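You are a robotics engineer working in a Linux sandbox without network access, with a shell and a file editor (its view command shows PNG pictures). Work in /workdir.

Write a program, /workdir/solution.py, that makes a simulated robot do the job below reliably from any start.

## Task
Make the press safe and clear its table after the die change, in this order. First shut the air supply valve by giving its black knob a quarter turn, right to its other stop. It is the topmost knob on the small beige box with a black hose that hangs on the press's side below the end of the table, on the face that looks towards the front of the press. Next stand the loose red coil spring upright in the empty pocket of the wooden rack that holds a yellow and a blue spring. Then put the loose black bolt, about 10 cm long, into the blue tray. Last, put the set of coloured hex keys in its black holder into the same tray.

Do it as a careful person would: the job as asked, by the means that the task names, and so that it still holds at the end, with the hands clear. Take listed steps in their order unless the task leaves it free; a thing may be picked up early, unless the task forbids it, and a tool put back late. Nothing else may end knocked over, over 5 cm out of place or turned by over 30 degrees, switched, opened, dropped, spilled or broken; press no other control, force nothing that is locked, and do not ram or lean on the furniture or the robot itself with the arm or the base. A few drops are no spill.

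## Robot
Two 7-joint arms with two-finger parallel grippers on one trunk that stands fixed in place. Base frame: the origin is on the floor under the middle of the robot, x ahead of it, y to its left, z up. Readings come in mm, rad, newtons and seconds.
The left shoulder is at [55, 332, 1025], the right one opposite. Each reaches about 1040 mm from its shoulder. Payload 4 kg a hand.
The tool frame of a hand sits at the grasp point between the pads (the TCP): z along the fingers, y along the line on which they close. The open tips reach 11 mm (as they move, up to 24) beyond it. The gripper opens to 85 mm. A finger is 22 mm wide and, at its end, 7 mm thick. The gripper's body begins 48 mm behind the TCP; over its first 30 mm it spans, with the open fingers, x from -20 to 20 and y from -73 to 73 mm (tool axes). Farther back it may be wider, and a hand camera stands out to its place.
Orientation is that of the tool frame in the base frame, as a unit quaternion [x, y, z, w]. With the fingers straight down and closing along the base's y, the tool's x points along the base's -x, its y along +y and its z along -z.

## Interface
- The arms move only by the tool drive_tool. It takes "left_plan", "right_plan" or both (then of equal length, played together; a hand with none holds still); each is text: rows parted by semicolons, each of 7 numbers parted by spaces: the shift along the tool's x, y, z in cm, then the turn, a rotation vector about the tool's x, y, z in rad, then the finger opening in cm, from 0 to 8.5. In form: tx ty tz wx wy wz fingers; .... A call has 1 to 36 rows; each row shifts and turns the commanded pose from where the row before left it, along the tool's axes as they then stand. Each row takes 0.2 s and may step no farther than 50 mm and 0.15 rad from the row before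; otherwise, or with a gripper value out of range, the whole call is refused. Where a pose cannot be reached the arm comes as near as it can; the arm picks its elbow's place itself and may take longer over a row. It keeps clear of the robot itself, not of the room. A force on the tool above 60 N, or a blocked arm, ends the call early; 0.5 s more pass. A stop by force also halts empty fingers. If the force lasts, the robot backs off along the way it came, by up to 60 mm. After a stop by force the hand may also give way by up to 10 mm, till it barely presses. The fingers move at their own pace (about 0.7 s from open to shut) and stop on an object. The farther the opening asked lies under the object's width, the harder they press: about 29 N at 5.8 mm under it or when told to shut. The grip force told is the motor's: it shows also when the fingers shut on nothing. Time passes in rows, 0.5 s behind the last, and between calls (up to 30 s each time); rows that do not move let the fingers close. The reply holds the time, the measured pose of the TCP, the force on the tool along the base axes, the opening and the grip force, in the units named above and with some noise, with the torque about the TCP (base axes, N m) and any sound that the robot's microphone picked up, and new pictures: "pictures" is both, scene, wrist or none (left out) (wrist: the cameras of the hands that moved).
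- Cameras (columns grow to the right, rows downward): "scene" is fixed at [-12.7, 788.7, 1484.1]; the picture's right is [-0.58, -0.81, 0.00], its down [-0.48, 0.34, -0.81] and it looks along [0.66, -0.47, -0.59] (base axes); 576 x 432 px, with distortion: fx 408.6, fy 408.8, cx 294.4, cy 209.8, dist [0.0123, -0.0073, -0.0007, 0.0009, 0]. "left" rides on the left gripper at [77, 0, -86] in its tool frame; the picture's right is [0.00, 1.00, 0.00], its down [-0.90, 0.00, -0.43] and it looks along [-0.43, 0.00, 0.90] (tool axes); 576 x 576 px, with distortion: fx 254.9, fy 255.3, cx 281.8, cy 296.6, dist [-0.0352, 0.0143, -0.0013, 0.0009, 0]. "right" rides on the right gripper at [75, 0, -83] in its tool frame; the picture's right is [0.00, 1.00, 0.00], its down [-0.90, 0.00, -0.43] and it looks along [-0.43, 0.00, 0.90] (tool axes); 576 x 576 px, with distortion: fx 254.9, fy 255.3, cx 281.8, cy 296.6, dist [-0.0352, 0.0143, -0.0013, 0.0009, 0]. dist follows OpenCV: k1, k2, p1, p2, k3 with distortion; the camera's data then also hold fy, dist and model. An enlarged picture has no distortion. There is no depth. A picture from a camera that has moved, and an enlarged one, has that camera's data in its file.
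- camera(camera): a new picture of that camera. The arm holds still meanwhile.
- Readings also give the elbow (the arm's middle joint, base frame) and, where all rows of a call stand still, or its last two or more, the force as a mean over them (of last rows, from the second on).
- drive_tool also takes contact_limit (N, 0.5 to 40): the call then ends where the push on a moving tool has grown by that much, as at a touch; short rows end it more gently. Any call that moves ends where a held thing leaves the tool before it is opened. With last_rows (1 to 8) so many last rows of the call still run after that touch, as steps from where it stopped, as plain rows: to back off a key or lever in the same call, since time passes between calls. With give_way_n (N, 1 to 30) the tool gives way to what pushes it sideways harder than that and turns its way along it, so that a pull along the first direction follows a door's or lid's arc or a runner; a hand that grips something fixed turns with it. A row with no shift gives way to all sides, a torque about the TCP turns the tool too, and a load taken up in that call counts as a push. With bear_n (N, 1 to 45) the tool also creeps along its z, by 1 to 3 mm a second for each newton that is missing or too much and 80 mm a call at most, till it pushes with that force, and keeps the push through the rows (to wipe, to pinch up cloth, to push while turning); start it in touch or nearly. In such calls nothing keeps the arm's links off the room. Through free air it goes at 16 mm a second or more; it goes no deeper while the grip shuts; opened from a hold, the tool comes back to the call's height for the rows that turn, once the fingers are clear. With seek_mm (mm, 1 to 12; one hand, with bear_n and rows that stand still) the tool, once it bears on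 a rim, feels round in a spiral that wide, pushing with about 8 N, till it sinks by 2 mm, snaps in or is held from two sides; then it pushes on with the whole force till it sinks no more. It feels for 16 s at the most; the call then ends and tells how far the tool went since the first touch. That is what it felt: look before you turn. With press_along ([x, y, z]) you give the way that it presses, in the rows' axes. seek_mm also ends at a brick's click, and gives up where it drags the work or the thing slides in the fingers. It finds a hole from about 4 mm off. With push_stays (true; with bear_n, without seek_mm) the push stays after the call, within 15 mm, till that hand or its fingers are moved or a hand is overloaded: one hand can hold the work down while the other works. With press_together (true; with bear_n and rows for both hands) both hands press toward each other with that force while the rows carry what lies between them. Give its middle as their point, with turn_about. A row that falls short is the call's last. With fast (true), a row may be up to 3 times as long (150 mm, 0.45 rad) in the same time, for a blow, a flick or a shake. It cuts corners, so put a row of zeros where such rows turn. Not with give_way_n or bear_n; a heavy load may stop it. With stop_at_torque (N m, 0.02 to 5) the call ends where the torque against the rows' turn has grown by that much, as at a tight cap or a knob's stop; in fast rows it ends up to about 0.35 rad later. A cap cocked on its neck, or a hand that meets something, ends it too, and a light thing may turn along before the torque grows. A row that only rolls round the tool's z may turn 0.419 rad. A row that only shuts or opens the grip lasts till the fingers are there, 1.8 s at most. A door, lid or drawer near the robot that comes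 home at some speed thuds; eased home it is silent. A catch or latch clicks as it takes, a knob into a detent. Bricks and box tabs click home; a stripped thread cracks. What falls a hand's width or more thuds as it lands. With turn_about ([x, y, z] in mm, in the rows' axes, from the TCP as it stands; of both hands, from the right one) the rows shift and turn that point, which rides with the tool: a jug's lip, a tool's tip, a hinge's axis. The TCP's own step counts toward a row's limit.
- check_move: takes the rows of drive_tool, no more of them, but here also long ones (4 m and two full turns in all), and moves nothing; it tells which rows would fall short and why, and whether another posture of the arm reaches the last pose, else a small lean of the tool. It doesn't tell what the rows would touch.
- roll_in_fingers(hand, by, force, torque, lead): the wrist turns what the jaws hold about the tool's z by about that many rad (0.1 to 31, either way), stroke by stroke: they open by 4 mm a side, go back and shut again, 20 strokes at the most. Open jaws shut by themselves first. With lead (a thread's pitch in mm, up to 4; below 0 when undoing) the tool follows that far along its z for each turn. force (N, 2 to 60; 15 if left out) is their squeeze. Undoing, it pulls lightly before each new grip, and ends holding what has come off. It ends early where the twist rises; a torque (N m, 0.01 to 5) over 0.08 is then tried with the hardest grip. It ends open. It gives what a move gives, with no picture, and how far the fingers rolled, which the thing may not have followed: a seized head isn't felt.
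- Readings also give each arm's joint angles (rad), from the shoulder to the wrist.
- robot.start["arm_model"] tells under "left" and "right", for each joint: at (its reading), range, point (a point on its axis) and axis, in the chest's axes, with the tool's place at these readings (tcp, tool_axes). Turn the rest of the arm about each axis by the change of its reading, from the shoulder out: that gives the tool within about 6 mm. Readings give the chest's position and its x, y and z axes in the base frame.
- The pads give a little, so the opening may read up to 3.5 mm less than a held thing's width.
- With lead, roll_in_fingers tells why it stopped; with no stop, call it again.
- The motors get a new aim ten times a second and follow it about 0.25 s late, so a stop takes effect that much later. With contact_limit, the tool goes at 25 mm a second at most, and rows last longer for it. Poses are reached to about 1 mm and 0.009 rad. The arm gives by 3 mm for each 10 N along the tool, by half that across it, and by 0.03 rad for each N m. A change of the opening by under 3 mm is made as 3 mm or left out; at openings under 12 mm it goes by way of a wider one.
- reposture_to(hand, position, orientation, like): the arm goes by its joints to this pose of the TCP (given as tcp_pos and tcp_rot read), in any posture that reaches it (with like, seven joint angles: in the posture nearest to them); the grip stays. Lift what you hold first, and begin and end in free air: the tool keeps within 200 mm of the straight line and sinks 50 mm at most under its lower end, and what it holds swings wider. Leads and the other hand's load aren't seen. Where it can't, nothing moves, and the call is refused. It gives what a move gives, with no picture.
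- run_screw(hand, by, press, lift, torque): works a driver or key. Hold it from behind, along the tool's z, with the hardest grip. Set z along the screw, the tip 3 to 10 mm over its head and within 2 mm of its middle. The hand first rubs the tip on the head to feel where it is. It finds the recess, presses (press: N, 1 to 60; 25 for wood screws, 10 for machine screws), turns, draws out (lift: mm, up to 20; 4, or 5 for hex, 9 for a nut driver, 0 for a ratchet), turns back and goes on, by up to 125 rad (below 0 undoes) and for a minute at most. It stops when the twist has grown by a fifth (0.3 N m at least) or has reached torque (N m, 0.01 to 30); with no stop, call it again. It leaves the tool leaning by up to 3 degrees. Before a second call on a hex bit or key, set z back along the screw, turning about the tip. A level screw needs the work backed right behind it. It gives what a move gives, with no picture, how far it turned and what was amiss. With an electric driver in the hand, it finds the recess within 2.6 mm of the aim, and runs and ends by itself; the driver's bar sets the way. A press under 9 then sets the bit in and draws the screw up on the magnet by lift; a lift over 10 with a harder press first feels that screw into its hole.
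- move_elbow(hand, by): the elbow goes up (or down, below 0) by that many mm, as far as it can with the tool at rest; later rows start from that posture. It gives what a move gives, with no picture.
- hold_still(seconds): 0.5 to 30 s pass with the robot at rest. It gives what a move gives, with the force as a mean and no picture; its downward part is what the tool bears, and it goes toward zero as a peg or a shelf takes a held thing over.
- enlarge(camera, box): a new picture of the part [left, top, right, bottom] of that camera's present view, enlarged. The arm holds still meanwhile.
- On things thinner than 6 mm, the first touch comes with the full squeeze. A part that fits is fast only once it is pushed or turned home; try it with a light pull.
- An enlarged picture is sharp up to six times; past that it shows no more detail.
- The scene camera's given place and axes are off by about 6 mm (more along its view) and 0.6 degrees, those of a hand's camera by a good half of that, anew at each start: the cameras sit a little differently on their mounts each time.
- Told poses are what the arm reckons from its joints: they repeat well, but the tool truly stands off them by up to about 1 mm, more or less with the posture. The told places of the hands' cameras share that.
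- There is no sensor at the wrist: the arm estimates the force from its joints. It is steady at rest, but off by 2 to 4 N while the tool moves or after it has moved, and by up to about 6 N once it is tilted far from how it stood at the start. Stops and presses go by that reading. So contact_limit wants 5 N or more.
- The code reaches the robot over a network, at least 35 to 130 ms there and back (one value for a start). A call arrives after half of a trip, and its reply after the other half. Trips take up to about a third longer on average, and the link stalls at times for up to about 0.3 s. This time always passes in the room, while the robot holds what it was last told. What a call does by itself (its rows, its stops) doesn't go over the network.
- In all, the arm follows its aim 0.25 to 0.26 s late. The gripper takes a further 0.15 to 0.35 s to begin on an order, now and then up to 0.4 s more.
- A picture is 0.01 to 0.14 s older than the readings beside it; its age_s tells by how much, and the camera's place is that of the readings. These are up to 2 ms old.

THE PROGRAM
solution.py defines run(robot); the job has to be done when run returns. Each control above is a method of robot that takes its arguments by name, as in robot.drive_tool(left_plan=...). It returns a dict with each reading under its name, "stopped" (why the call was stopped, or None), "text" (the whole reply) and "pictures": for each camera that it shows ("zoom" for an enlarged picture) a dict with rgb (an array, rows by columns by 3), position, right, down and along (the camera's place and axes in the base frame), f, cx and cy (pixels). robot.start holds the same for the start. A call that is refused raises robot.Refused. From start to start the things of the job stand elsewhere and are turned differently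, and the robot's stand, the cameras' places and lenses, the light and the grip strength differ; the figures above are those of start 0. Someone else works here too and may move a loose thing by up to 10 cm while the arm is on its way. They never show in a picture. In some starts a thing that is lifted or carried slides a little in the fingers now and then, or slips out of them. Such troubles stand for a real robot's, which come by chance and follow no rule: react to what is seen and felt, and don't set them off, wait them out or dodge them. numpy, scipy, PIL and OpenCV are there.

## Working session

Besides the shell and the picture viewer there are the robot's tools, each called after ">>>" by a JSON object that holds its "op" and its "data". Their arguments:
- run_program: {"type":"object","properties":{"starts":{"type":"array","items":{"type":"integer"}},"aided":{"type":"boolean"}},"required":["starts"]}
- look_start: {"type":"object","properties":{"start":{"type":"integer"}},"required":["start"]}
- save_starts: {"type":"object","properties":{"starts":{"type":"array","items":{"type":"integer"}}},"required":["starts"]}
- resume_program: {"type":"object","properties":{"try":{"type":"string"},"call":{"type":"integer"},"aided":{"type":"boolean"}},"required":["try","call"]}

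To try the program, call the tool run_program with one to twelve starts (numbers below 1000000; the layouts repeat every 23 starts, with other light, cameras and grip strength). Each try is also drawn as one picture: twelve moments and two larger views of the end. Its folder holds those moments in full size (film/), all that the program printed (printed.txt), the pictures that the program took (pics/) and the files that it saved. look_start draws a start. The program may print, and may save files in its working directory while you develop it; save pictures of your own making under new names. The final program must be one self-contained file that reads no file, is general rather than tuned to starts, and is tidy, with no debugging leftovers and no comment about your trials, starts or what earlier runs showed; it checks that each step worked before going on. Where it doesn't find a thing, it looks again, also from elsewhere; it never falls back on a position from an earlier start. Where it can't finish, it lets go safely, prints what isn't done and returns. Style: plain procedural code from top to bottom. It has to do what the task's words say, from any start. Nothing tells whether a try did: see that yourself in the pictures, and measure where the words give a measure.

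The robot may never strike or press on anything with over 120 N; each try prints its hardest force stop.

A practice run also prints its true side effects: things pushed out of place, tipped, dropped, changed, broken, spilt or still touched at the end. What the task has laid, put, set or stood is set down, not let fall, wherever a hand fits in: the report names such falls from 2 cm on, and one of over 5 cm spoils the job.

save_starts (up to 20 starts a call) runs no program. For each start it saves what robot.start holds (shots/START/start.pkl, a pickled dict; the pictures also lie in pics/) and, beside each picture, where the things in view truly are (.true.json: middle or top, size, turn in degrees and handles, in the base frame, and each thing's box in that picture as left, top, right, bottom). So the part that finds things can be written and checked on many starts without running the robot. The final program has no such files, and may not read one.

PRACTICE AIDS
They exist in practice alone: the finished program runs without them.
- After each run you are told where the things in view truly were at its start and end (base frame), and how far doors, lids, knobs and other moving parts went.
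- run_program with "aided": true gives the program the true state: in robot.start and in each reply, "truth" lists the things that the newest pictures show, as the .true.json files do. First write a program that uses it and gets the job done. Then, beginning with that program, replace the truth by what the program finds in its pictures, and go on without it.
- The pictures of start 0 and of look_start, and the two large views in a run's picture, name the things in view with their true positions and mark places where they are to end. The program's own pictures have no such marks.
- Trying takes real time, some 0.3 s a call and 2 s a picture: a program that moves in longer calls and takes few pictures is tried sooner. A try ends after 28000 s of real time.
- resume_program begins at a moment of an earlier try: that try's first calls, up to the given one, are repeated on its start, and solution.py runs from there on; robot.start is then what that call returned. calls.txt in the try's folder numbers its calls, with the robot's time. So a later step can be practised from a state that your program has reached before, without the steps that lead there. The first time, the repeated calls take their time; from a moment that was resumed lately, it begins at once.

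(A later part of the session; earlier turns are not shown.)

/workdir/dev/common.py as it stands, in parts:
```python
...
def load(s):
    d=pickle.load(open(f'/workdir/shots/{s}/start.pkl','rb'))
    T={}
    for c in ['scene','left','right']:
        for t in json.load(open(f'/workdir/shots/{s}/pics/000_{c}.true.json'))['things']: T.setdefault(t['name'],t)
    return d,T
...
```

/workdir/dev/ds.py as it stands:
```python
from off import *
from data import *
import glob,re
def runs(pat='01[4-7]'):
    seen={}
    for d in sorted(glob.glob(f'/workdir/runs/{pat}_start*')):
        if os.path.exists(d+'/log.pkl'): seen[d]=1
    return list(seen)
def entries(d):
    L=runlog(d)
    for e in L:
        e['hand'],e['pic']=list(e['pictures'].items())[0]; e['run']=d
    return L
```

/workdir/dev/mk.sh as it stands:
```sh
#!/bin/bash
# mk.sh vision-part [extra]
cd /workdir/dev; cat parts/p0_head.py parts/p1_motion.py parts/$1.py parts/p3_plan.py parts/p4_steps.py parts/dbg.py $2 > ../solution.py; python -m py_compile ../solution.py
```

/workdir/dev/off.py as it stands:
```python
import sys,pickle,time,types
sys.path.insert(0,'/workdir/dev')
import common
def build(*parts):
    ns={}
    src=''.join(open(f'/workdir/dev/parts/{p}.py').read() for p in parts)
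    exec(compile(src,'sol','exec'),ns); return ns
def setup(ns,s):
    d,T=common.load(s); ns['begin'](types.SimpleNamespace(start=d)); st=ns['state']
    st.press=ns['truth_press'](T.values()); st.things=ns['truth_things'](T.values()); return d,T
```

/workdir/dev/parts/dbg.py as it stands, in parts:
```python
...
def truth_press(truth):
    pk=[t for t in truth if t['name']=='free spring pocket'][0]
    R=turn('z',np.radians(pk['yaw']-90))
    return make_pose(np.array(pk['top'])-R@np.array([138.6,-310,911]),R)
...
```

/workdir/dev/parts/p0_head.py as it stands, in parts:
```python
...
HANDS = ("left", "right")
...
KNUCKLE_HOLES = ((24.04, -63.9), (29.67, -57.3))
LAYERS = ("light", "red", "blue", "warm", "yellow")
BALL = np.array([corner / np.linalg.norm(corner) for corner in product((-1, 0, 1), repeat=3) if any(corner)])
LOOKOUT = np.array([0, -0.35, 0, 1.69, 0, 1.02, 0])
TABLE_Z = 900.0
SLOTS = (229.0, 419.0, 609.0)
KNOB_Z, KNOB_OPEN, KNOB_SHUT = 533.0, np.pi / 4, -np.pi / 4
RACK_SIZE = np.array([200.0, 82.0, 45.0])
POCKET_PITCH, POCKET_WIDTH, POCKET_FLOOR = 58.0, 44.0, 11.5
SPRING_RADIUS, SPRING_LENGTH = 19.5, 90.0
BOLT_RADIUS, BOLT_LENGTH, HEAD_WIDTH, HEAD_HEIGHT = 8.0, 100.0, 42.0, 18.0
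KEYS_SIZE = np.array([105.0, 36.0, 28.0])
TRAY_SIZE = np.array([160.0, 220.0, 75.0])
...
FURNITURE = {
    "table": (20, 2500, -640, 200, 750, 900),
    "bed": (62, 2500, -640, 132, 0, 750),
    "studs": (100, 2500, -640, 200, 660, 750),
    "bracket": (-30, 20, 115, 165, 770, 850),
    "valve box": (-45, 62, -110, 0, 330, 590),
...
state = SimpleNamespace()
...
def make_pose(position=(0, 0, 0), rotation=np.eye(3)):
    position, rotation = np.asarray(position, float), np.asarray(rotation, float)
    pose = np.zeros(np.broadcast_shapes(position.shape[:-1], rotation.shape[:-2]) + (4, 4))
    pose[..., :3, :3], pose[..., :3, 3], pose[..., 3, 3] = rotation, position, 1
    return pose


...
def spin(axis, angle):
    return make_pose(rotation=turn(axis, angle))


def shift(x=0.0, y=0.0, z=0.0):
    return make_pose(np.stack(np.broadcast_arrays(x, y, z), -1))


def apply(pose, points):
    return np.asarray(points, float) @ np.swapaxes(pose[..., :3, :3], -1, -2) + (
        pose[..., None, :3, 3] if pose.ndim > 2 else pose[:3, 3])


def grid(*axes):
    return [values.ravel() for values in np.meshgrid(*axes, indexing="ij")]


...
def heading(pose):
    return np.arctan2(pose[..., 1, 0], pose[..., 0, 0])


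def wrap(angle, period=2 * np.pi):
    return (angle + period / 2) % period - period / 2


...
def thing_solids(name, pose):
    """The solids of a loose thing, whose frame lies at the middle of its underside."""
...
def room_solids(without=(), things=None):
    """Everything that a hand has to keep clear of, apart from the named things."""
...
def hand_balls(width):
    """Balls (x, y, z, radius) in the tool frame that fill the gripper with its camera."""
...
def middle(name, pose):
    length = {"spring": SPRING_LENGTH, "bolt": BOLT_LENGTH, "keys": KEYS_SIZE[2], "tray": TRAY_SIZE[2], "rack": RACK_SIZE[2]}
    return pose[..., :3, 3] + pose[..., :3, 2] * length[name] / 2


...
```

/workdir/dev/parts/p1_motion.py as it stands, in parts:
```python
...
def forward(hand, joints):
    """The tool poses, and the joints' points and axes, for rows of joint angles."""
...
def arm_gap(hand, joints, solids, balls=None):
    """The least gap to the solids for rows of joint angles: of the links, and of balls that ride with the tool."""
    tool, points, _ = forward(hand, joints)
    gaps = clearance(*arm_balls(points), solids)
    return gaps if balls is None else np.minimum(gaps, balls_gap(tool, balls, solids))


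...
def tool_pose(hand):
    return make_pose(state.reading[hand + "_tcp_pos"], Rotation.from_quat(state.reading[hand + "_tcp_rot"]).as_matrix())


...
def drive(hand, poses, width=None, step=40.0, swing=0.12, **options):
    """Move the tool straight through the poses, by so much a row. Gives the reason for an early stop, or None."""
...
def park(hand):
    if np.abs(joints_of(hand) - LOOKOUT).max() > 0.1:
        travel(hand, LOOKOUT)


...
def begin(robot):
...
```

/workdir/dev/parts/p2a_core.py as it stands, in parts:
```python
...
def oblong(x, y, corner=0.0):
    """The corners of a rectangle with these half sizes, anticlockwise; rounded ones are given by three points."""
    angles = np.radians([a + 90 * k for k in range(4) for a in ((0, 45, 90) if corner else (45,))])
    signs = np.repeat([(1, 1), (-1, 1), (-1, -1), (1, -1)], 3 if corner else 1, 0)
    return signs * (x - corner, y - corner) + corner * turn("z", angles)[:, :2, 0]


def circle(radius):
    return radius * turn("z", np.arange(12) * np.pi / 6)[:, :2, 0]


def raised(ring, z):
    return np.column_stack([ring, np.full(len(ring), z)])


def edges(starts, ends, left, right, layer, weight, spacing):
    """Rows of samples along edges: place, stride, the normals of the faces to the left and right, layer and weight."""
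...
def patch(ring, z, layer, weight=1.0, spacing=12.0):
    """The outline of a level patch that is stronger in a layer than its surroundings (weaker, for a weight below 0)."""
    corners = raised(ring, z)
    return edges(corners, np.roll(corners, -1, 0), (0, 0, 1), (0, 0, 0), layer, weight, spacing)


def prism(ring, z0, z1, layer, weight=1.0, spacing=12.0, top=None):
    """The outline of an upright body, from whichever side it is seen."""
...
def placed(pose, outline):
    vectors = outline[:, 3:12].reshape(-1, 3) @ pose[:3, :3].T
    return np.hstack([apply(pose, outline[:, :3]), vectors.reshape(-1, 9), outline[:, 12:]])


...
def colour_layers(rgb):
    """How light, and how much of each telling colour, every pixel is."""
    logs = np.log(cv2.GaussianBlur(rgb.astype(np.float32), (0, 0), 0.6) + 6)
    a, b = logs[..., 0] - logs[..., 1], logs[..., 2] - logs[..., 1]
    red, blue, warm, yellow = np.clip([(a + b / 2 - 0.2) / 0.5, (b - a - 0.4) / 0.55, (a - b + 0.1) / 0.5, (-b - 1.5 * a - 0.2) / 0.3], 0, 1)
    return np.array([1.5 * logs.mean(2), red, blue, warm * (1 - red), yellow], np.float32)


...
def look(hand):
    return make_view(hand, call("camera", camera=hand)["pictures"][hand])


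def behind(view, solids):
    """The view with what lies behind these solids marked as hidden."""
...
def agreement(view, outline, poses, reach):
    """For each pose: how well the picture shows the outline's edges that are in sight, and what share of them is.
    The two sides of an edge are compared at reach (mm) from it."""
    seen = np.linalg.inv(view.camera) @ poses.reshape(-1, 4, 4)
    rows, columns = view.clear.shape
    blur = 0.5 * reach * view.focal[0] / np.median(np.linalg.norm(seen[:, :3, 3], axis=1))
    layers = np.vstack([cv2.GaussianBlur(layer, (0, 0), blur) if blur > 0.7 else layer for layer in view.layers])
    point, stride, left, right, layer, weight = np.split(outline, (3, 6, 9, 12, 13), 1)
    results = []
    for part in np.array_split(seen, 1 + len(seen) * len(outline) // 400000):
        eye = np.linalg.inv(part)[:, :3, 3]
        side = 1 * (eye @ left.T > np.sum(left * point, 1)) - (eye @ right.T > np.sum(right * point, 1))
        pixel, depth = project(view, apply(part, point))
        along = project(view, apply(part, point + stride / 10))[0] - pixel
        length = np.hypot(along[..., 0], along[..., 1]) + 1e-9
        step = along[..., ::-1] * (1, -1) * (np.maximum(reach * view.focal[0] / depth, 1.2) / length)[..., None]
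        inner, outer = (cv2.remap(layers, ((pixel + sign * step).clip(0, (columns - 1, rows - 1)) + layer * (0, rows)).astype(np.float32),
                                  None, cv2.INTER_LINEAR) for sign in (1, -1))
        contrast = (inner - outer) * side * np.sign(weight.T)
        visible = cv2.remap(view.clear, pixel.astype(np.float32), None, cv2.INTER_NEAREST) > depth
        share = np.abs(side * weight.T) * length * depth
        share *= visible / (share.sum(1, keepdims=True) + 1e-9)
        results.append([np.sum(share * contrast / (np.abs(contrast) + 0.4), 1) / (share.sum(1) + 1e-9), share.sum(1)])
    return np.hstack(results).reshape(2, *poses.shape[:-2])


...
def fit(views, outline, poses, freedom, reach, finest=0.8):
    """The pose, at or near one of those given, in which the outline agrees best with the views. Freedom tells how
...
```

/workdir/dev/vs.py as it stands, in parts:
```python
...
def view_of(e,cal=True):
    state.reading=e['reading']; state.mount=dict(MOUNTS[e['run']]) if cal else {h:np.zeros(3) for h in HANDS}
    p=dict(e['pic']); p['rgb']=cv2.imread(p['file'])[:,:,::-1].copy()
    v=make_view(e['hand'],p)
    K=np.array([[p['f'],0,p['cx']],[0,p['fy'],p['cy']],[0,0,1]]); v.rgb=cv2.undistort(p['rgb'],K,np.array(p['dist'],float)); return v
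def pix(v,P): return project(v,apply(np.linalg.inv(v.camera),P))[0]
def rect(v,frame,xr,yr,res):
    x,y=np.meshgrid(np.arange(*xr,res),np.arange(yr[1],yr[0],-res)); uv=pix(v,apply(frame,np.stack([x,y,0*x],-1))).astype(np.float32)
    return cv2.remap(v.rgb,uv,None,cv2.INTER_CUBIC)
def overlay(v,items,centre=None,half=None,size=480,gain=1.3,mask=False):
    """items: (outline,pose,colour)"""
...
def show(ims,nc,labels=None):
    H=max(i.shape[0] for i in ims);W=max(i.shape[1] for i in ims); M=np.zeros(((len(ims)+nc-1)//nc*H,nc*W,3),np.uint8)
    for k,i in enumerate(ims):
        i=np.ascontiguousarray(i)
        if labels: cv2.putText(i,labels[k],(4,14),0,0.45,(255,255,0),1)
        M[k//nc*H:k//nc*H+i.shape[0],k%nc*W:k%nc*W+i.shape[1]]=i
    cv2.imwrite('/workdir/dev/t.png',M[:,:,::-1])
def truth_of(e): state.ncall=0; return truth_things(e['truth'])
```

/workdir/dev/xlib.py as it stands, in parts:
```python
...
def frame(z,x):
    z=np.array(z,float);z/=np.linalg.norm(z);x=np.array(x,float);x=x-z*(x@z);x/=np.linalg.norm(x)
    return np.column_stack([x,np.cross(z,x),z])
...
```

View /workdir/dev/t.png

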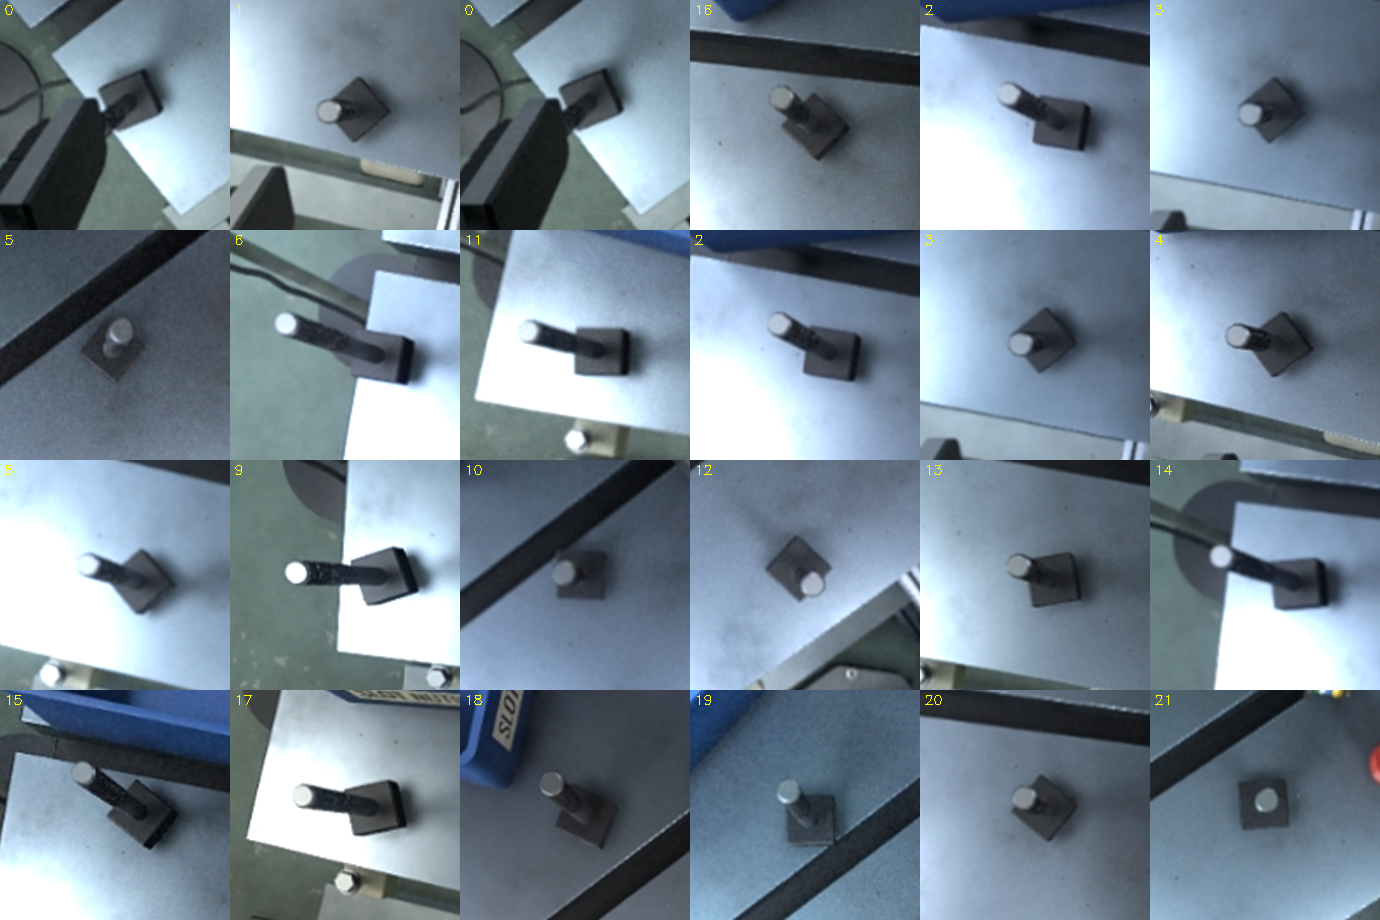

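```bash
cd /workdir/dev; python - <<'E'
import re
p='parts/p0_head.py'; s=open(p).read()
s=s.replace('LAYERS = ("light", "red", "blue", "warm", "yellow")','LAYERS = ("light", "steel", "red", "blue", "warm", "yellow")')
open(p,'w').write(s)
p='parts/p2a_core.py'; s=open(p).read()
s=s.replace("""    return np.array([1.5 * logs.mean(2), red, blue, warm * (1 - red), yellow], np.float32)""","""    light = 1.5 * logs.mean(2)
    return np.array([light, light + 2 * np.clip(b - a, -0.1, 0.7), red, blue, warm * (1 - red), yellow], np.float32)""")
open(p,'w').write(s)
E
cat > parts/p2b_find.py <<'E'
# ---------------------------------------------------------------- finding things

def thing_outline(name, spacing):
    """The edges by which a loose thing is known, in its own frame."""
    if name == "spring":
        return prism(circle(SPRING_RADIUS), 0, SPRING_LENGTH, "red", 1, spacing)
    if name == "bolt":
        shank = prism(circle(BOLT_RADIUS), HEAD_HEIGHT, BOLT_LENGTH - 1, "steel", -1, 1.5 * spacing)
        return np.vstack([prism(oblong(HEAD_WIDTH / 2, HEAD_WIDTH / 2), 0, HEAD_HEIGHT, "steel", -1, spacing), shank[shank[:, 5] > 0],
                          patch(circle(BOLT_RADIUS - 0.5)[::2], BOLT_LENGTH, "light", 1.5, spacing)])
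    if name == "keys":
        x, y, z = KEYS_SIZE / (2, 2, 1)
        bars = [patch(oblong((x1 + 46) / 2, (y1 - y0) / 2) + ((x1 - 46) / 2, (y0 + y1) / 2), 26, layer, 1, spacing)
                for x1, y0, y1, layer in ((32, -13, -5, "warm"), (24, -5, 1, "blue"), (17, 1, 6, "light"))]
        return np.vstack([prism(oblong(x, y), 0, z, "steel", -0.7, spacing), *bars])
    if name == "rack":
        springs = [placed(shift(k * POCKET_PITCH), prism(circle(SPRING_RADIUS), 50, POCKET_FLOOR + SPRING_LENGTH, layer, 0.5, spacing))
                   for k, layer in enumerate(("blue", "yellow"))]
        return np.vstack([prism(oblong(96, 40.5), 0, RACK_SIZE[2], "warm", 1, spacing, oblong(92.5, 40.5)), *springs,
                          patch(oblong(POCKET_WIDTH / 2, POCKET_WIDTH / 2) - (POCKET_PITCH, 0), RACK_SIZE[2], "light", -1.5, spacing)])
    x, y, z = TRAY_SIZE / (2, 2, 1)
    return prism(oblong(x - 6, y - 6, 12), 0, z, "blue", 1, spacing, oblong(x + 3.5, y + 3, 16))


E
cat > v4.py <<'E'
from vs import *
name,tag,half=sys.argv[1],sys.argv[2],float(sys.argv[3]); which=int(sys.argv[4]) if len(sys.argv)>4 else 0
ims=[];lab=[]; o=thing_outline(name,8)
for d in runs()[1::3]:
    E=[e for e in entries(d) if e['tag']==tag and name in truth_of(e)]
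    if not E: continue
    e=E[which]; v=view_of(e); T=truth_of(e)[name]; c=middle(name,T); dist=apply(np.linalg.inv(v.camera),c)[2]
    ims.append(overlay(v,[(o,T,(255,0,255))],c,min(half*255/dist,280),size=460)); lab.append(d.split('start')[-1]+' %.2f %.2f'%tuple(agreement(v,o,T,1.5)))
show(ims[:6],3,lab)
E
python v4.py tray stock 190
```

```text
(no output)
```

View /workdir/dev/t.png

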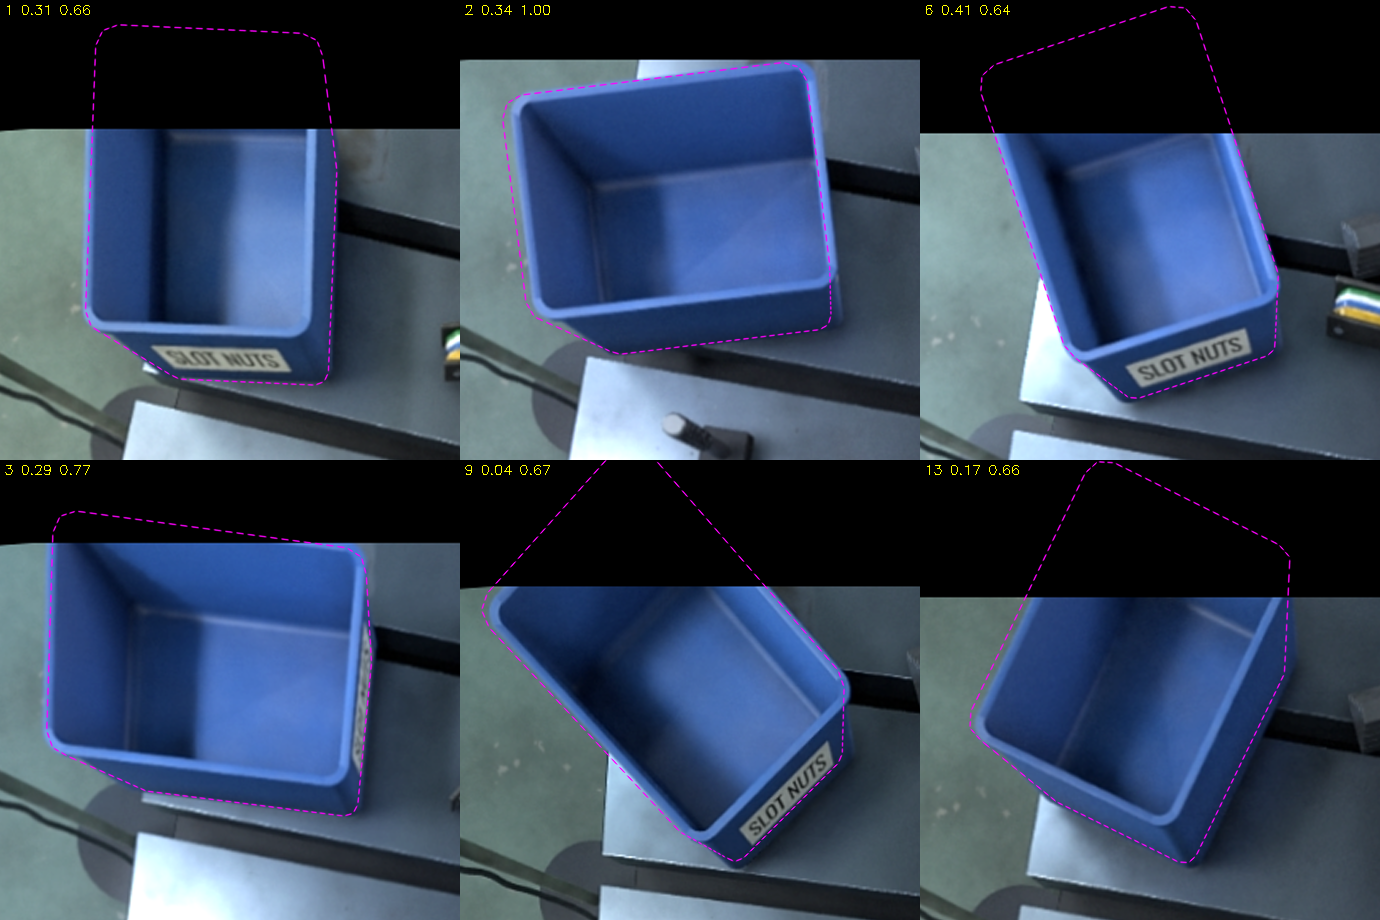

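```bash
cd /workdir/dev; cat > e1.py <<'E'
from vs import *
from collections import defaultdict
ARM={'spring':1e9,'bolt':25,'keys':45,'tray':110,'rack':80}
def local(name,v,T,things):
    o=thing_outline(name,5 if name in('bolt','keys','spring') else 10)
    v=behind(v,[s for k,p in things.items() if k!=name and k!='x' for s in thing_solids(k,p)])
    f=fit([v],o,(T@shift(*grid([-4,0,4],[-4,0,4]))),(1,1,0,0,0,1/ARM[name]),4,1.0)
    return f,agreement(v,o,f,1.5)
R=defaultdict(list); t=time.time()
for d in runs()[1:]:
    for e in entries(d):
        if d.endswith('016_start11') and e['call']>50: break
        tag=e['tag']; T=truth_of(e); w=tag.split()
        names=list(T) if tag=='stock' and e['call']<12 else [w[0]] if w[0] in T and w[1]!='over' else [{'spring':'rack'}.get(w[0],'tray')] if w[-1]=='over' else []
        if not names: continue
        v=view_of(e)
        for n in names:
            if n not in T or abs(T[n][2,3]-905)>9: continue
            f,q=local(n,v,T[n],T); D=np.linalg.inv(T[n])@f
            R[n,tag].append([np.hypot(*D[:2,3]),abs(np.degrees(heading(D))),*q])
for k in sorted(R):
    A=np.array(R[k]); print(k,len(A),'err',np.percentile(A[:,0],[50,90,100]).round(1),'yaw',np.percentile(A[:,1],[50,100]).round(1),'q',np.percentile(A[:,2],[0,10,50]).round(2),'vis',np.percentile(A[:,3],[0,10,50]).round(2))
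print(time.time()-t)
E
python e1.py
```

```text
('bolt', 'bolt back 130') 25 err [1.3 3.6 4.8] yaw [ 0.9 10. ] q [0.32 0.32 0.42] vis [1. 1. 1.]
('bolt', 'bolt back 50') 25 err [1.9 3.1 4.1] yaw [1.  6.6] q [0.33 0.34 0.42] vis [1. 1. 1.]
('bolt', 'bolt left') 25 err [3.3 5.9 8.4] yaw [ 3.  33.8] q [0.25 0.3  0.39] vis [0.98 1.   1.  ]
('bolt', 'stock') 25 err [3.4 5.7 7. ] yaw [1.7 9.8] q [0.3  0.37 0.51] vis [0.9 1.  1. ]
('keys', 'keys back 130') 47 err [2.  4.9 7.1] yaw [1.3 3.2] q [0.26 0.33 0.41] vis [0.47 1.   1.  ]
('keys', 'keys back 50') 45 err [2.3 4.7 6. ] yaw [0.6 3.4] q [0.33 0.37 0.46] vis [0.56 0.93 1.  ]
('keys', 'keys left') 43 err [2.  4.8 8.8] yaw [0.6 2.6] q [0.31 0.36 0.45] vis [0.03 1.   1.  ]
('keys', 'stock') 25 err [ 3.3  7.9 10.5] yaw [1.5 4.1] q [0.23 0.28 0.38] vis [0.93 1.   1.  ]
('rack', 'spring over') 24 err [1.9 3.2 4.7] yaw [0.4 1. ] q [0.39 0.49 0.52] vis [0.43 0.49 0.55]
('rack', 'stock') 25 err [2.5 4.  7.9] yaw [0.3 1.1] q [0.44 0.49 0.51] vis [0.92 0.94 1.  ]
('spring', 'spring back 130') 26 err [1.7 3.  3.8] yaw [0. 0.] q [0.68 0.68 0.7 ] vis [1. 1. 1.]
('spring', 'spring back 50') 26 err [1.4 2.5 3.5] yaw [0. 0.] q [0.66 0.67 0.7 ] vis [1. 1. 1.]
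('spring', 'spring left') 25 err [1.6 3.  4.4] yaw [0. 0.] q [0.64 0.65 0.68] vis [0.61 0.67 1.  ]
('spring', 'stock') 25 err [2.6 4.2 5.4] yaw [0. 0.] q [0.64 0.64 0.66] vis [0.81 1.   1.  ]
('tray', 'bolt over') 24 err [2.8 4.5 6.5] yaw [0.5 2. ] q [0.38 0.46 0.5 ] vis [0.69 0.75 0.79]
('tray', 'keys over') 35 err [3.  5.6 9. ] yaw [0.4 3.8] q [0.   0.41 0.51] vis [0.   0.3  0.62]
('tray', 'stock') 25 err [3.4 7.6 8.1] yaw [0.4 1.9] q [0.35 0.38 0.44] vis [0.53 0.65 0.77]
('tray', 'tray back 130') 36 err [3.4 6.6 7.5] yaw [0.5 1.5] q [0.4  0.46 0.49] vis [0.81 0.83 0.87]
('tray', 'tray back 50') 36 err [3.5 5.1 6.6] yaw [0.4 2.4] q [0.43 0.46 0.53] vis [0.56 0.59 0.7 ]
('tray', 'tray left') 36 err [2.9 5.1 6.3] yaw [0.3 1.7] q [0.44 0.48 0.52] vis [0.72 0.79 0.87]
187.9615035057068
```

```bash
cd /workdir/dev; cat > e2.py <<'E'
from vs import *
from collections import defaultdict
ARM={'spring':1e9,'bolt':25,'keys':45,'tray':110,'rack':80}
def local(name,v,T,things):
    o=thing_outline(name,5 if name in('bolt','keys','spring') else 10)
    v=behind(v,[s for k,p in things.items() if k!=name and k!='x' for s in thing_solids(k,p)])
    f=fit([v],o,(T@shift(*grid([-4,0,4],[-4,0,4]))),(1,1,0,0,0,1/ARM[name]),4,1.0)
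    return f,agreement(v,o,f,1.5)
O=[]
for d in runs()[1:]:
    for e in entries(d):
        if d.endswith('016_start11') and e['call']>50: break
        T=truth_of(e)
        if e['tag'].startswith('valve'): continue
        v=view_of(e)
        for n in ('spring','rack'):
            if n not in T or abs(T[n][2,3]-905)>9 or e['tag']=='spring over' and n=='spring': continue
            uv=pix(v,middle(n,T[n]))
            if not (30<uv[0]<546 and 30<uv[1]<380): continue
            f,q=local(n,v,T[n],T)
            if q[0]>0.4 and q[1]>0.6: O.append((d,e['hand'],e['tag'],n,v.camera,middle(n,T[n]),middle(n,f)))
pickle.dump(O,open('obs.pkl','wb')); print(len(O))
E
python e2.py; cat > e3.py <<'E'
from vs import *
O=pickle.load(open('obs.pkl','rb'))
from collections import defaultdict
G=defaultdict(list)
for o in O: G[o[0],o[1]].append(o)
def res(p,g):
    C=make_pose(p[3:],Rotation.from_rotvec(np.radians(p[:3])).as_matrix()); r=[]
    for d,h,tag,n,cam,T,F in g:
        ray=(cam@C)[:3,:3]@cam[:3,:3].T@(F-cam[:3,3]); o=(cam@C)[:3,3]
        r+=list((o+ray*(T[2]-o[2])/ray[2]-T)[:2])
    return np.array(r)
for k,g in list(G.items())[:40]:
    if len(g)<8: continue
    r0=res(np.zeros(6),g)
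    a=optimize.least_squares(lambda p:res(np.r_[p,0,0,0],g),np.zeros(3),loss='soft_l1').x
    b=optimize.least_squares(lambda p:np.r_[res(p,g),p[3:]/3],np.zeros(6),loss='soft_l1').x
    print(k[0][-8:],k[1][0],len(g),'%.1f'%r0.std(),a,'%.1f'%res(np.r_[a,0,0,0],g).std(),b,'%.1f'%res(b,g).std())
E
python e3.py
```

```text
576
4_start1 r 24 2.5 [-0.61  0.03  0.17] 0.9 [-0.61  0.02  0.17 -0.02  0.09 -0.26] 0.8
4_start1 l 8 2.3 [ 0.12 -0.03  0.86] 1.4 [ 0.08 -0.02  0.87 -0.36 -0.08 -0.58] 1.4
5_start0 l 27 1.0 [-0.13  0.05  0.02] 0.9 [-0.06 -0.04 -0.    0.17  1.09 -1.17] 0.8
_start16 r 23 1.7 [0.   0.39 0.29] 0.8 [-0.07  0.5   0.27 -1.37 -0.08 -1.39] 0.7
5_start2 r 33 1.7 [-0.15 -0.29 -0.29] 1.0 [ 0.05 -0.1  -0.42 -1.99  1.85 -1.34] 0.8
5_start3 r 33 1.1 [-0.3   0.34 -0.03] 0.8 [-0.36  0.12 -0.03  1.3  -0.27 -1.02] 0.7
5_start5 l 27 0.6 [-0.02 -0.01 -0.05] 0.6 [ 0.05 -0.17 -0.06  0.8   0.63 -0.73] 0.5
5_start6 r 21 1.7 [ 0.04  0.28 -0.13] 0.8 [ 0.01  0.31 -0.12 -0.64 -0.06 -0.88] 0.8
_start11 r 10 0.9 [-0.26  0.23 -0.1 ] 0.6 [-0.04  0.44 -0.26 -1.12  1.82  1.08] 0.4
6_start2 r 33 1.7 [-0.09 -0.33 -0.23] 0.9 [ 0.1  -0.1  -0.4  -2.21  1.76 -1.17] 0.7
6_start3 r 17 0.7 [-0.22  0.2   0.03] 0.4 [-0.19  0.14  0.03  0.21  0.29 -0.58] 0.4
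6_start4 r 20 1.3 [-0.33  0.35 -0.33] 0.6 [-0.4   0.49 -0.31 -1.53 -0.23 -1.37] 0.4
6_start8 r 22 1.1 [ 0.11 -0.24 -0.11] 0.8 [ 0.16 -0.24 -0.18 -0.69  0.76 -1.71] 0.6
6_start9 r 16 0.8 [ 0.13 -0.24 -0.15] 0.3 [ 0.19 -0.22 -0.16 -0.28  0.5  -0.17] 0.3
_start10 l 17 1.3 [0.08 0.13 0.18] 0.5 [ 0.11  0.11  0.17 -0.11  0.45 -0.48] 0.5
_start12 l 20 1.9 [0.09 0.25 0.19] 0.7 [-0.01  0.12  0.21  0.36 -0.35 -1.65] 0.6
_start13 r 23 1.4 [-0.03 -0.3  -0.21] 0.6 [-0.01 -0.23 -0.24 -0.8   0.35 -0.66] 0.6
_start14 r 21 1.0 [-0.03 -0.14 -0.2 ] 0.8 [-0.3   0.05 -0.14 -1.85 -1.68 -0.96] 0.6
_start15 r 26 2.3 [-0.43 -0.27 -0.57] 0.7 [-0.47 -0.05 -0.6  -1.85 -0.01 -0.51] 0.6
_start17 r 16 0.8 [-0.02 -0.05 -0.26] 0.7 [ 0.06  0.21 -0.37 -1.74  0.7   0.3 ] 0.5
_start18 l 16 2.1 [ 0.03  0.37 -0.21] 0.9 [ 0.09  0.47 -0.21 -1.02  0.8  -0.39] 0.8
_start19 l 18 5.0 [0.5  0.55 0.04] 1.0 [ 0.55  0.47  0.02 -0.03  1.02 -1.46] 0.9
_start20 r 22 0.9 [-0.06 -0.03 -0.21] 0.8 [ 0.05  0.12 -0.26 -1.19  0.96 -0.03] 0.7
_start21 l 18 0.9 [-0.18  0.23  0.09] 0.7 [-0.09  0.13  0.08  0.38  0.91 -0.6 ] 0.6
_start22 r 20 1.0 [-0.09  0.25 -0.02] 0.7 [ 0.15  0.18 -0.09  0.89  1.75  0.78] 0.6
7_start7 l 21 1.8 [-0.01 -0.02 -0.05] 1.8 [-0.1  -0.09 -0.02  0.16 -0.46 -0.93] 1.8
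```

```bash
cd /workdir/dev; cat >> e3.py <<'E'
C={k:optimize.least_squares(lambda p:np.r_[res(p,g),p[3:]/1.0,p[:3]/0.4],np.zeros(6),loss='soft_l1').x for k,g in G.items() if len(g)>=10}
pickle.dump(C,open('truecal.pkl','wb'))
E
python e3.py >/dev/null; cat > v5.py <<'E'
from vs import *
C=pickle.load(open('truecal.pkl','rb'))
acc=0;n=0; res=1.0; prof=[]
for d in runs():
    for e in entries(d)[:3]:
        if (d,e['hand']) not in C: continue
        v=view_of(e); p=C[d,e['hand']]; v.camera=v.camera@make_pose(p[3:],Rotation.from_rotvec(np.radians(p[:3])).as_matrix())
        P=truth_press(entries(d)[2]['truth'])@shift(z=900)@spin('z',-np.pi/2)
        im=rect(v,P,(-260,700),(-40,860),res).astype(np.float32)
        m=v.rgb; v.rgb=np.dstack([(v.clear>1).astype(np.uint8)*255]*3); w=rect(v,P,(-260,700),(-40,860),res)>250
        acc=acc+np.log(im+6)*w; n=n+w
A=acc/np.maximum(n,1); pickle.dump(A,open('avg.pkl','wb'))
show([np.clip((np.exp(A)-6)*1.4,0,255).astype(np.uint8)],1)
E
python v5.py
```

```text
(no output)
```

View /workdir/dev/t.png

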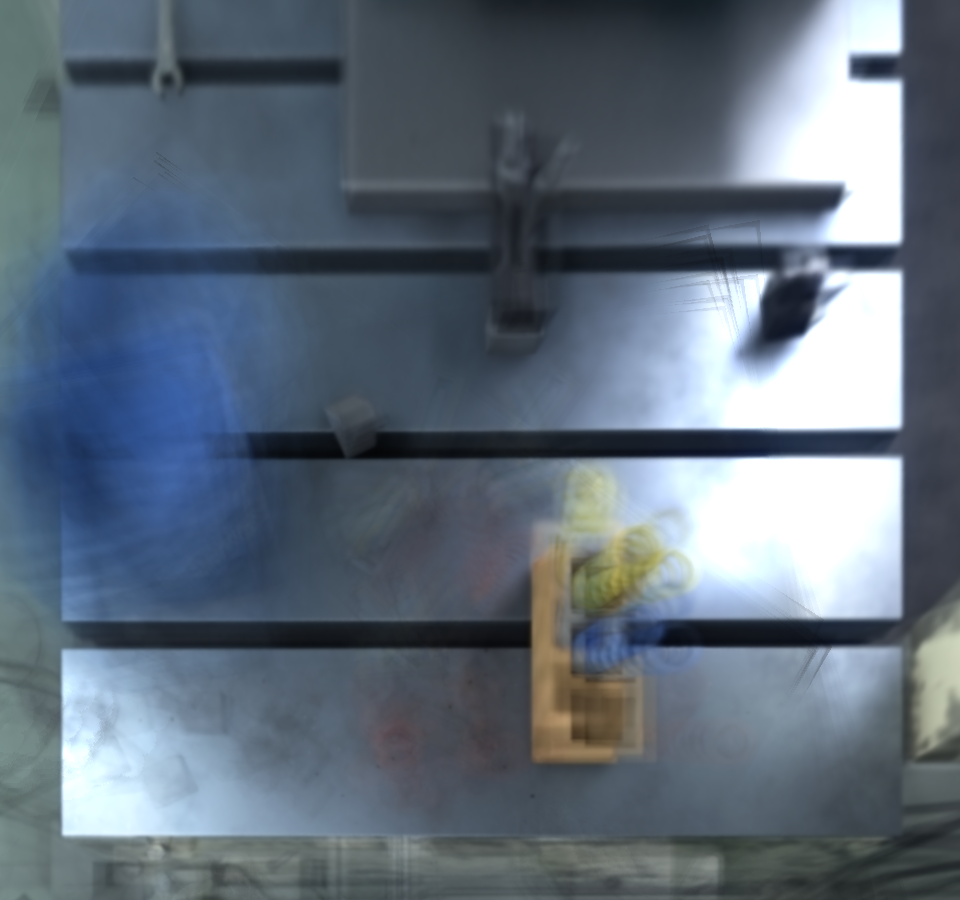

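```bash
cd /workdir/dev; cat > v6.py <<'E'
from vs import *
from collections import defaultdict
C=pickle.load(open('truecal.pkl','rb'))
M=defaultdict(list)
L={'end':(0,25,(-600,180)),'s1a':(0,213,(-250,180)),'s1b':(0,239,(-250,180)),'s2a':(0,403,(-600,-130)),'s2b':(0,429,(-600,-130)),'s3a':(0,590,(-200,180)),'s3b':(0,616,(-200,180)),'s4a':(0,779,(-70,70)),'s4b':(0,803,(-70,70)),'front':(1,198,(40,200)),'back':(1,-643,(250,580))}
for d in runs():
    P=truth_press(entries(d)[2]['truth'])@shift(z=900)
    for e in entries(d):
        if (d,e['hand']) not in C or e['tag'] not in('survey','stock'): continue
        v=view_of(e); p=C[d,e['hand']]; v.camera=v.camera@make_pose(p[3:],Rotation.from_rotvec(np.radians(p[:3])).as_matrix())
        for k,(ax,c,r) in L.items():
            a,b=np.meshgrid(np.arange(c-10,c+10,0.25),np.arange(*r,4.0)); Q=np.stack([a,b,0*a] if ax==0 else [b,a,0*a],-1)
            uv=pix(v,apply(P,Q)).astype(np.float32); ok=cv2.remap(v.clear,uv,None,cv2.INTER_NEAREST).min(1)>1
            if ok.sum()<20: continue
            im=cv2.remap(v.layers[0],uv,None,cv2.INTER_CUBIC)[ok]; g=np.abs(ndimage.gaussian_filter1d(im,3,axis=1,order=1)); g=(g/(g.max(1,keepdims=True)+0.005)).mean(0)
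            M[k,e['tag']].append(a[0,np.argmax(g)])
for k in sorted(M): print(k,len(M[k]),np.percentile(M[k],[25,50,75]))
E
python v6.py
```

```text
('back', 'survey') 25 [-643.75 -642.75 -642.25]
('end', 'stock') 172 [24.25 24.5  25.  ]
('end', 'survey') 25 [19.5 23.5 25. ]
('front', 'stock') 172 [198.5  198.75 199.5 ]
('front', 'survey') 18 [198.06 198.62 199.5 ]
('s1a', 'stock') 172 [212.   212.25 212.75]
('s1a', 'survey') 25 [212.5  213.25 214.  ]
('s1b', 'stock') 172 [238.25 238.5  239.  ]
('s1b', 'survey') 25 [236.25 237.75 238.25]
('s2a', 'stock') 172 [402.75 403.5  404.  ]
('s2a', 'survey') 25 [403.25 404.25 405.25]
('s2b', 'stock') 172 [428.94 429.25 429.5 ]
('s2b', 'survey') 25 [426.75 427.75 428.5 ]
('s3a', 'stock') 36 [586.44 586.88 588.12]
('s3a', 'survey') 25 [586.   587.25 588.25]
('s3b', 'stock') 36 [612.44 613.   613.81]
('s3b', 'survey') 25 [608.75 610.25 611.5 ]
('s4a', 'survey') 25 [775.5  778.   779.75]
('s4b', 'survey') 25 [796.75 799.75 801.  ]
```

```bash
cd /workdir/dev; python - <<'E'
p='parts/p0_head.py'; s=open(p).read()
s=s.replace('SLOTS = (229.0, 419.0, 609.0)','SLOTS, SLOT_WIDTH = (225.4, 416.3, 600.0), 26.0')
s=s.replace('"table": (20, 2500, -640, 200, 750, 900),','"table": (24.5, 2500, -642, 198.7, 750, 900),')
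open(p,'w').write(s)
p='parts/p2a_core.py'; s=open(p).read()
s=s.replace("contrast = (inner - outer) * side * np.sign(weight.T)","contrast = np.where(layer.T == LAYERS.index(\"either\"), np.abs(inner - outer), (inner - outer) * side * np.sign(weight.T))")
s=s.replace("np.array([light, light + 2","np.array([light, light, light + 2")
open(p,'w').write(s)
p='parts/p0_head.py'; s=open(p).read()
s=s.replace('LAYERS = ("light", "steel"','LAYERS = ("light", "either", "steel"')
open(p,'w').write(s)
E
cat >> parts/p2b_find.py <<'E'
def table_outline(spacing):
    """The slots and the rim of the press's table, in the press frame."""
    end, _, back, front = FURNITURE["table"][:4]
    slots = [patch(oblong(SLOT_WIDTH / 2, (front - back) / 2) + (x, (front + back) / 2), TABLE_Z, "light", -1, spacing) for x in SLOTS]
    rim = raised([(SLOTS[-1], front), (end, front), (end, back), (SLOTS[-1], back)], TABLE_Z)
    return np.vstack([*slots, edges(rim[:-1], rim[1:], (0, 0, 1), (0, 0, 0), "either", 1.5, spacing)])


E
cat > e4.py <<'E'
from vs import *
C=pickle.load(open('truecal.pkl','rb')); E=[]
mid=shift(270,-150,900); o=placed(np.linalg.inv(mid),table_outline(8))
t=time.time()
for d in runs():
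    P=truth_press(entries(d)[2]['truth'])
    for e in [e for e in entries(d) if e['tag'] in('survey','stock') and (d,e['hand']) in C][:3]:
        v=view_of(e); p=C[d,e['hand']]
        if e['tag']=='stock': v=behind(v,[s for k,q in truth_of(e).items() for s in thing_solids(k,q)])
        f=fit([v],o,(P@mid)[None],(1,1,1,1/300,1/300,1/300),6,1.0)
        want=v.camera[:3,:3]@p[:3]; got=np.degrees(np.cross(f[:3,2],(0,0,1)))
        E.append([e['tag']=='stock',*want,*got[:2],-np.degrees(wrap(heading(f)-heading(P))),*agreement(v,o,f,1.5)])
E=np.array(E); print(time.time()-t)
for k in (0,1):
    A=E[E[:,0]==k]; print(len(A),'want',A[:,1:4].std(0),'left',(A[:,4:7]-A[:,1:4]).std(0),(A[:,4:7]-A[:,1:4]).mean(0),np.abs(A[:,4:7]-A[:,1:4]).max(0),A[:,7:].min(0))
E
python e4.py
```

```text
56.3328070640564
25 want [0.18 0.21 0.22] left [0.21 0.18 0.17] [0.37 0.03 0.11] [0.75 0.55 0.39] [0.47 0.98]
50 want [0.22 0.21 0.19] left [0.2  0.31 0.09] [ 0.29 -0.19 -0.06] [0.6  0.96 0.28] [0.58 0.39]
```

```bash
cd /workdir/dev; cat > v7.py <<'E'
from vs import *
C=pickle.load(open('truecal.pkl','rb'))
acc=0;n=0; one=[]
for d in runs():
    for e in entries(d):
        if (d,e['hand']) not in C or e['tag'] not in('survey','stock'): continue
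        v=view_of(e); p=C[d,e['hand']]; R=Rotation.from_rotvec(np.radians(p[:3])).as_matrix()
        h=apply(np.linalg.inv(v.camera)@v.tool,(19.5,0,-60)); v.camera=v.camera@make_pose(h-R@h,R)
        F=v.tool@make_pose((11,0,0),[(0,0,1),(1,0,0),(0,1,0)])
        im=rect(v,F,(-75,75),(-75,20),0.125).astype(np.float32); acc=acc+np.log(im+6); n+=1
        if e['tag']=='survey' and len(one)<4: one.append(np.clip(im[::2,::2]*2,0,255).astype(np.uint8))
A=np.clip((np.exp(acc/n)-6)*2.2,0,255).astype(np.uint8)
show([A,np.vstack([np.hstack(one[:2]),np.hstack(one[2:])])],1)
E
python v7.py
```

```text
(no output)
```

View /workdir/dev/t.png

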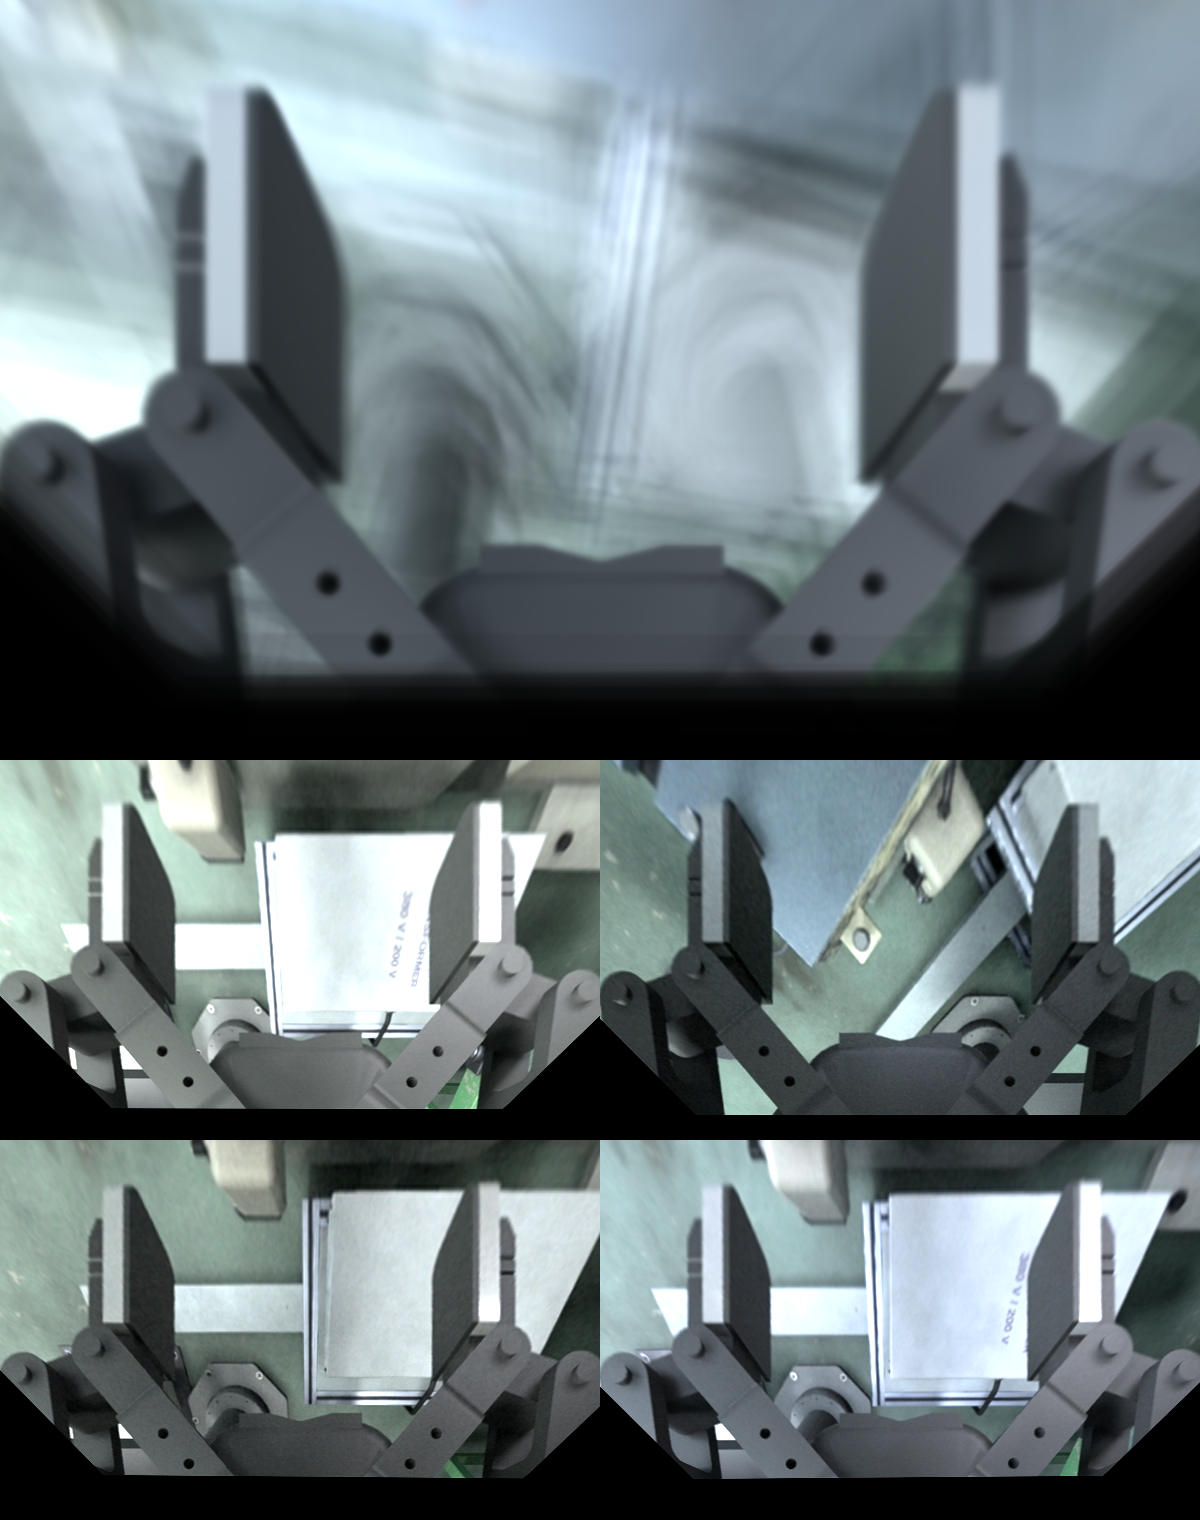

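```bash
cd /workdir/dev; cat > x9.py <<'E'

def run(robot):
    begin(robot)
    for hand in HANDS: park(hand)
    for hand in HANDS:
        rest=tool_pose(hand)
        for roll in (-1.2,-0.6,0,0.6,1.2):
            drive(hand,[rest@spin('z',roll)],swing=0.3); state.tag=f'roll {roll}'; look(hand)
        drive(hand,[rest],swing=0.3)
E
./mk.sh p2_truth x9.py; cat > t11.py <<'E'
from off import *
ns=build('p0_head','p1_motion','p3_plan','dbg'); globals().update(ns); state.ncall=0
G=[]
for s in range(23):
    setup(ns,s)
    for h in HANDS:
        q=np.array([LOOKOUT+[0,0,0,0,0,0,r] for r in np.linspace(-1.2,1.2,7)])
        G.append(arm_gap(h,q,room_solids(),hand_balls(85)))
print(np.min(G,0), forward('left',LOOKOUT)[0])
E
python t11.py
```

```text
[80. 80. 80. 80. 80. 80. 80.] [[[   0.71   -0.      0.7   439.78]
  [  -0.     -1.     -0.    328.7 ]
  [   0.7    -0.     -0.71 1272.32]
  [   0.      0.      0.      1.  ]]]
```

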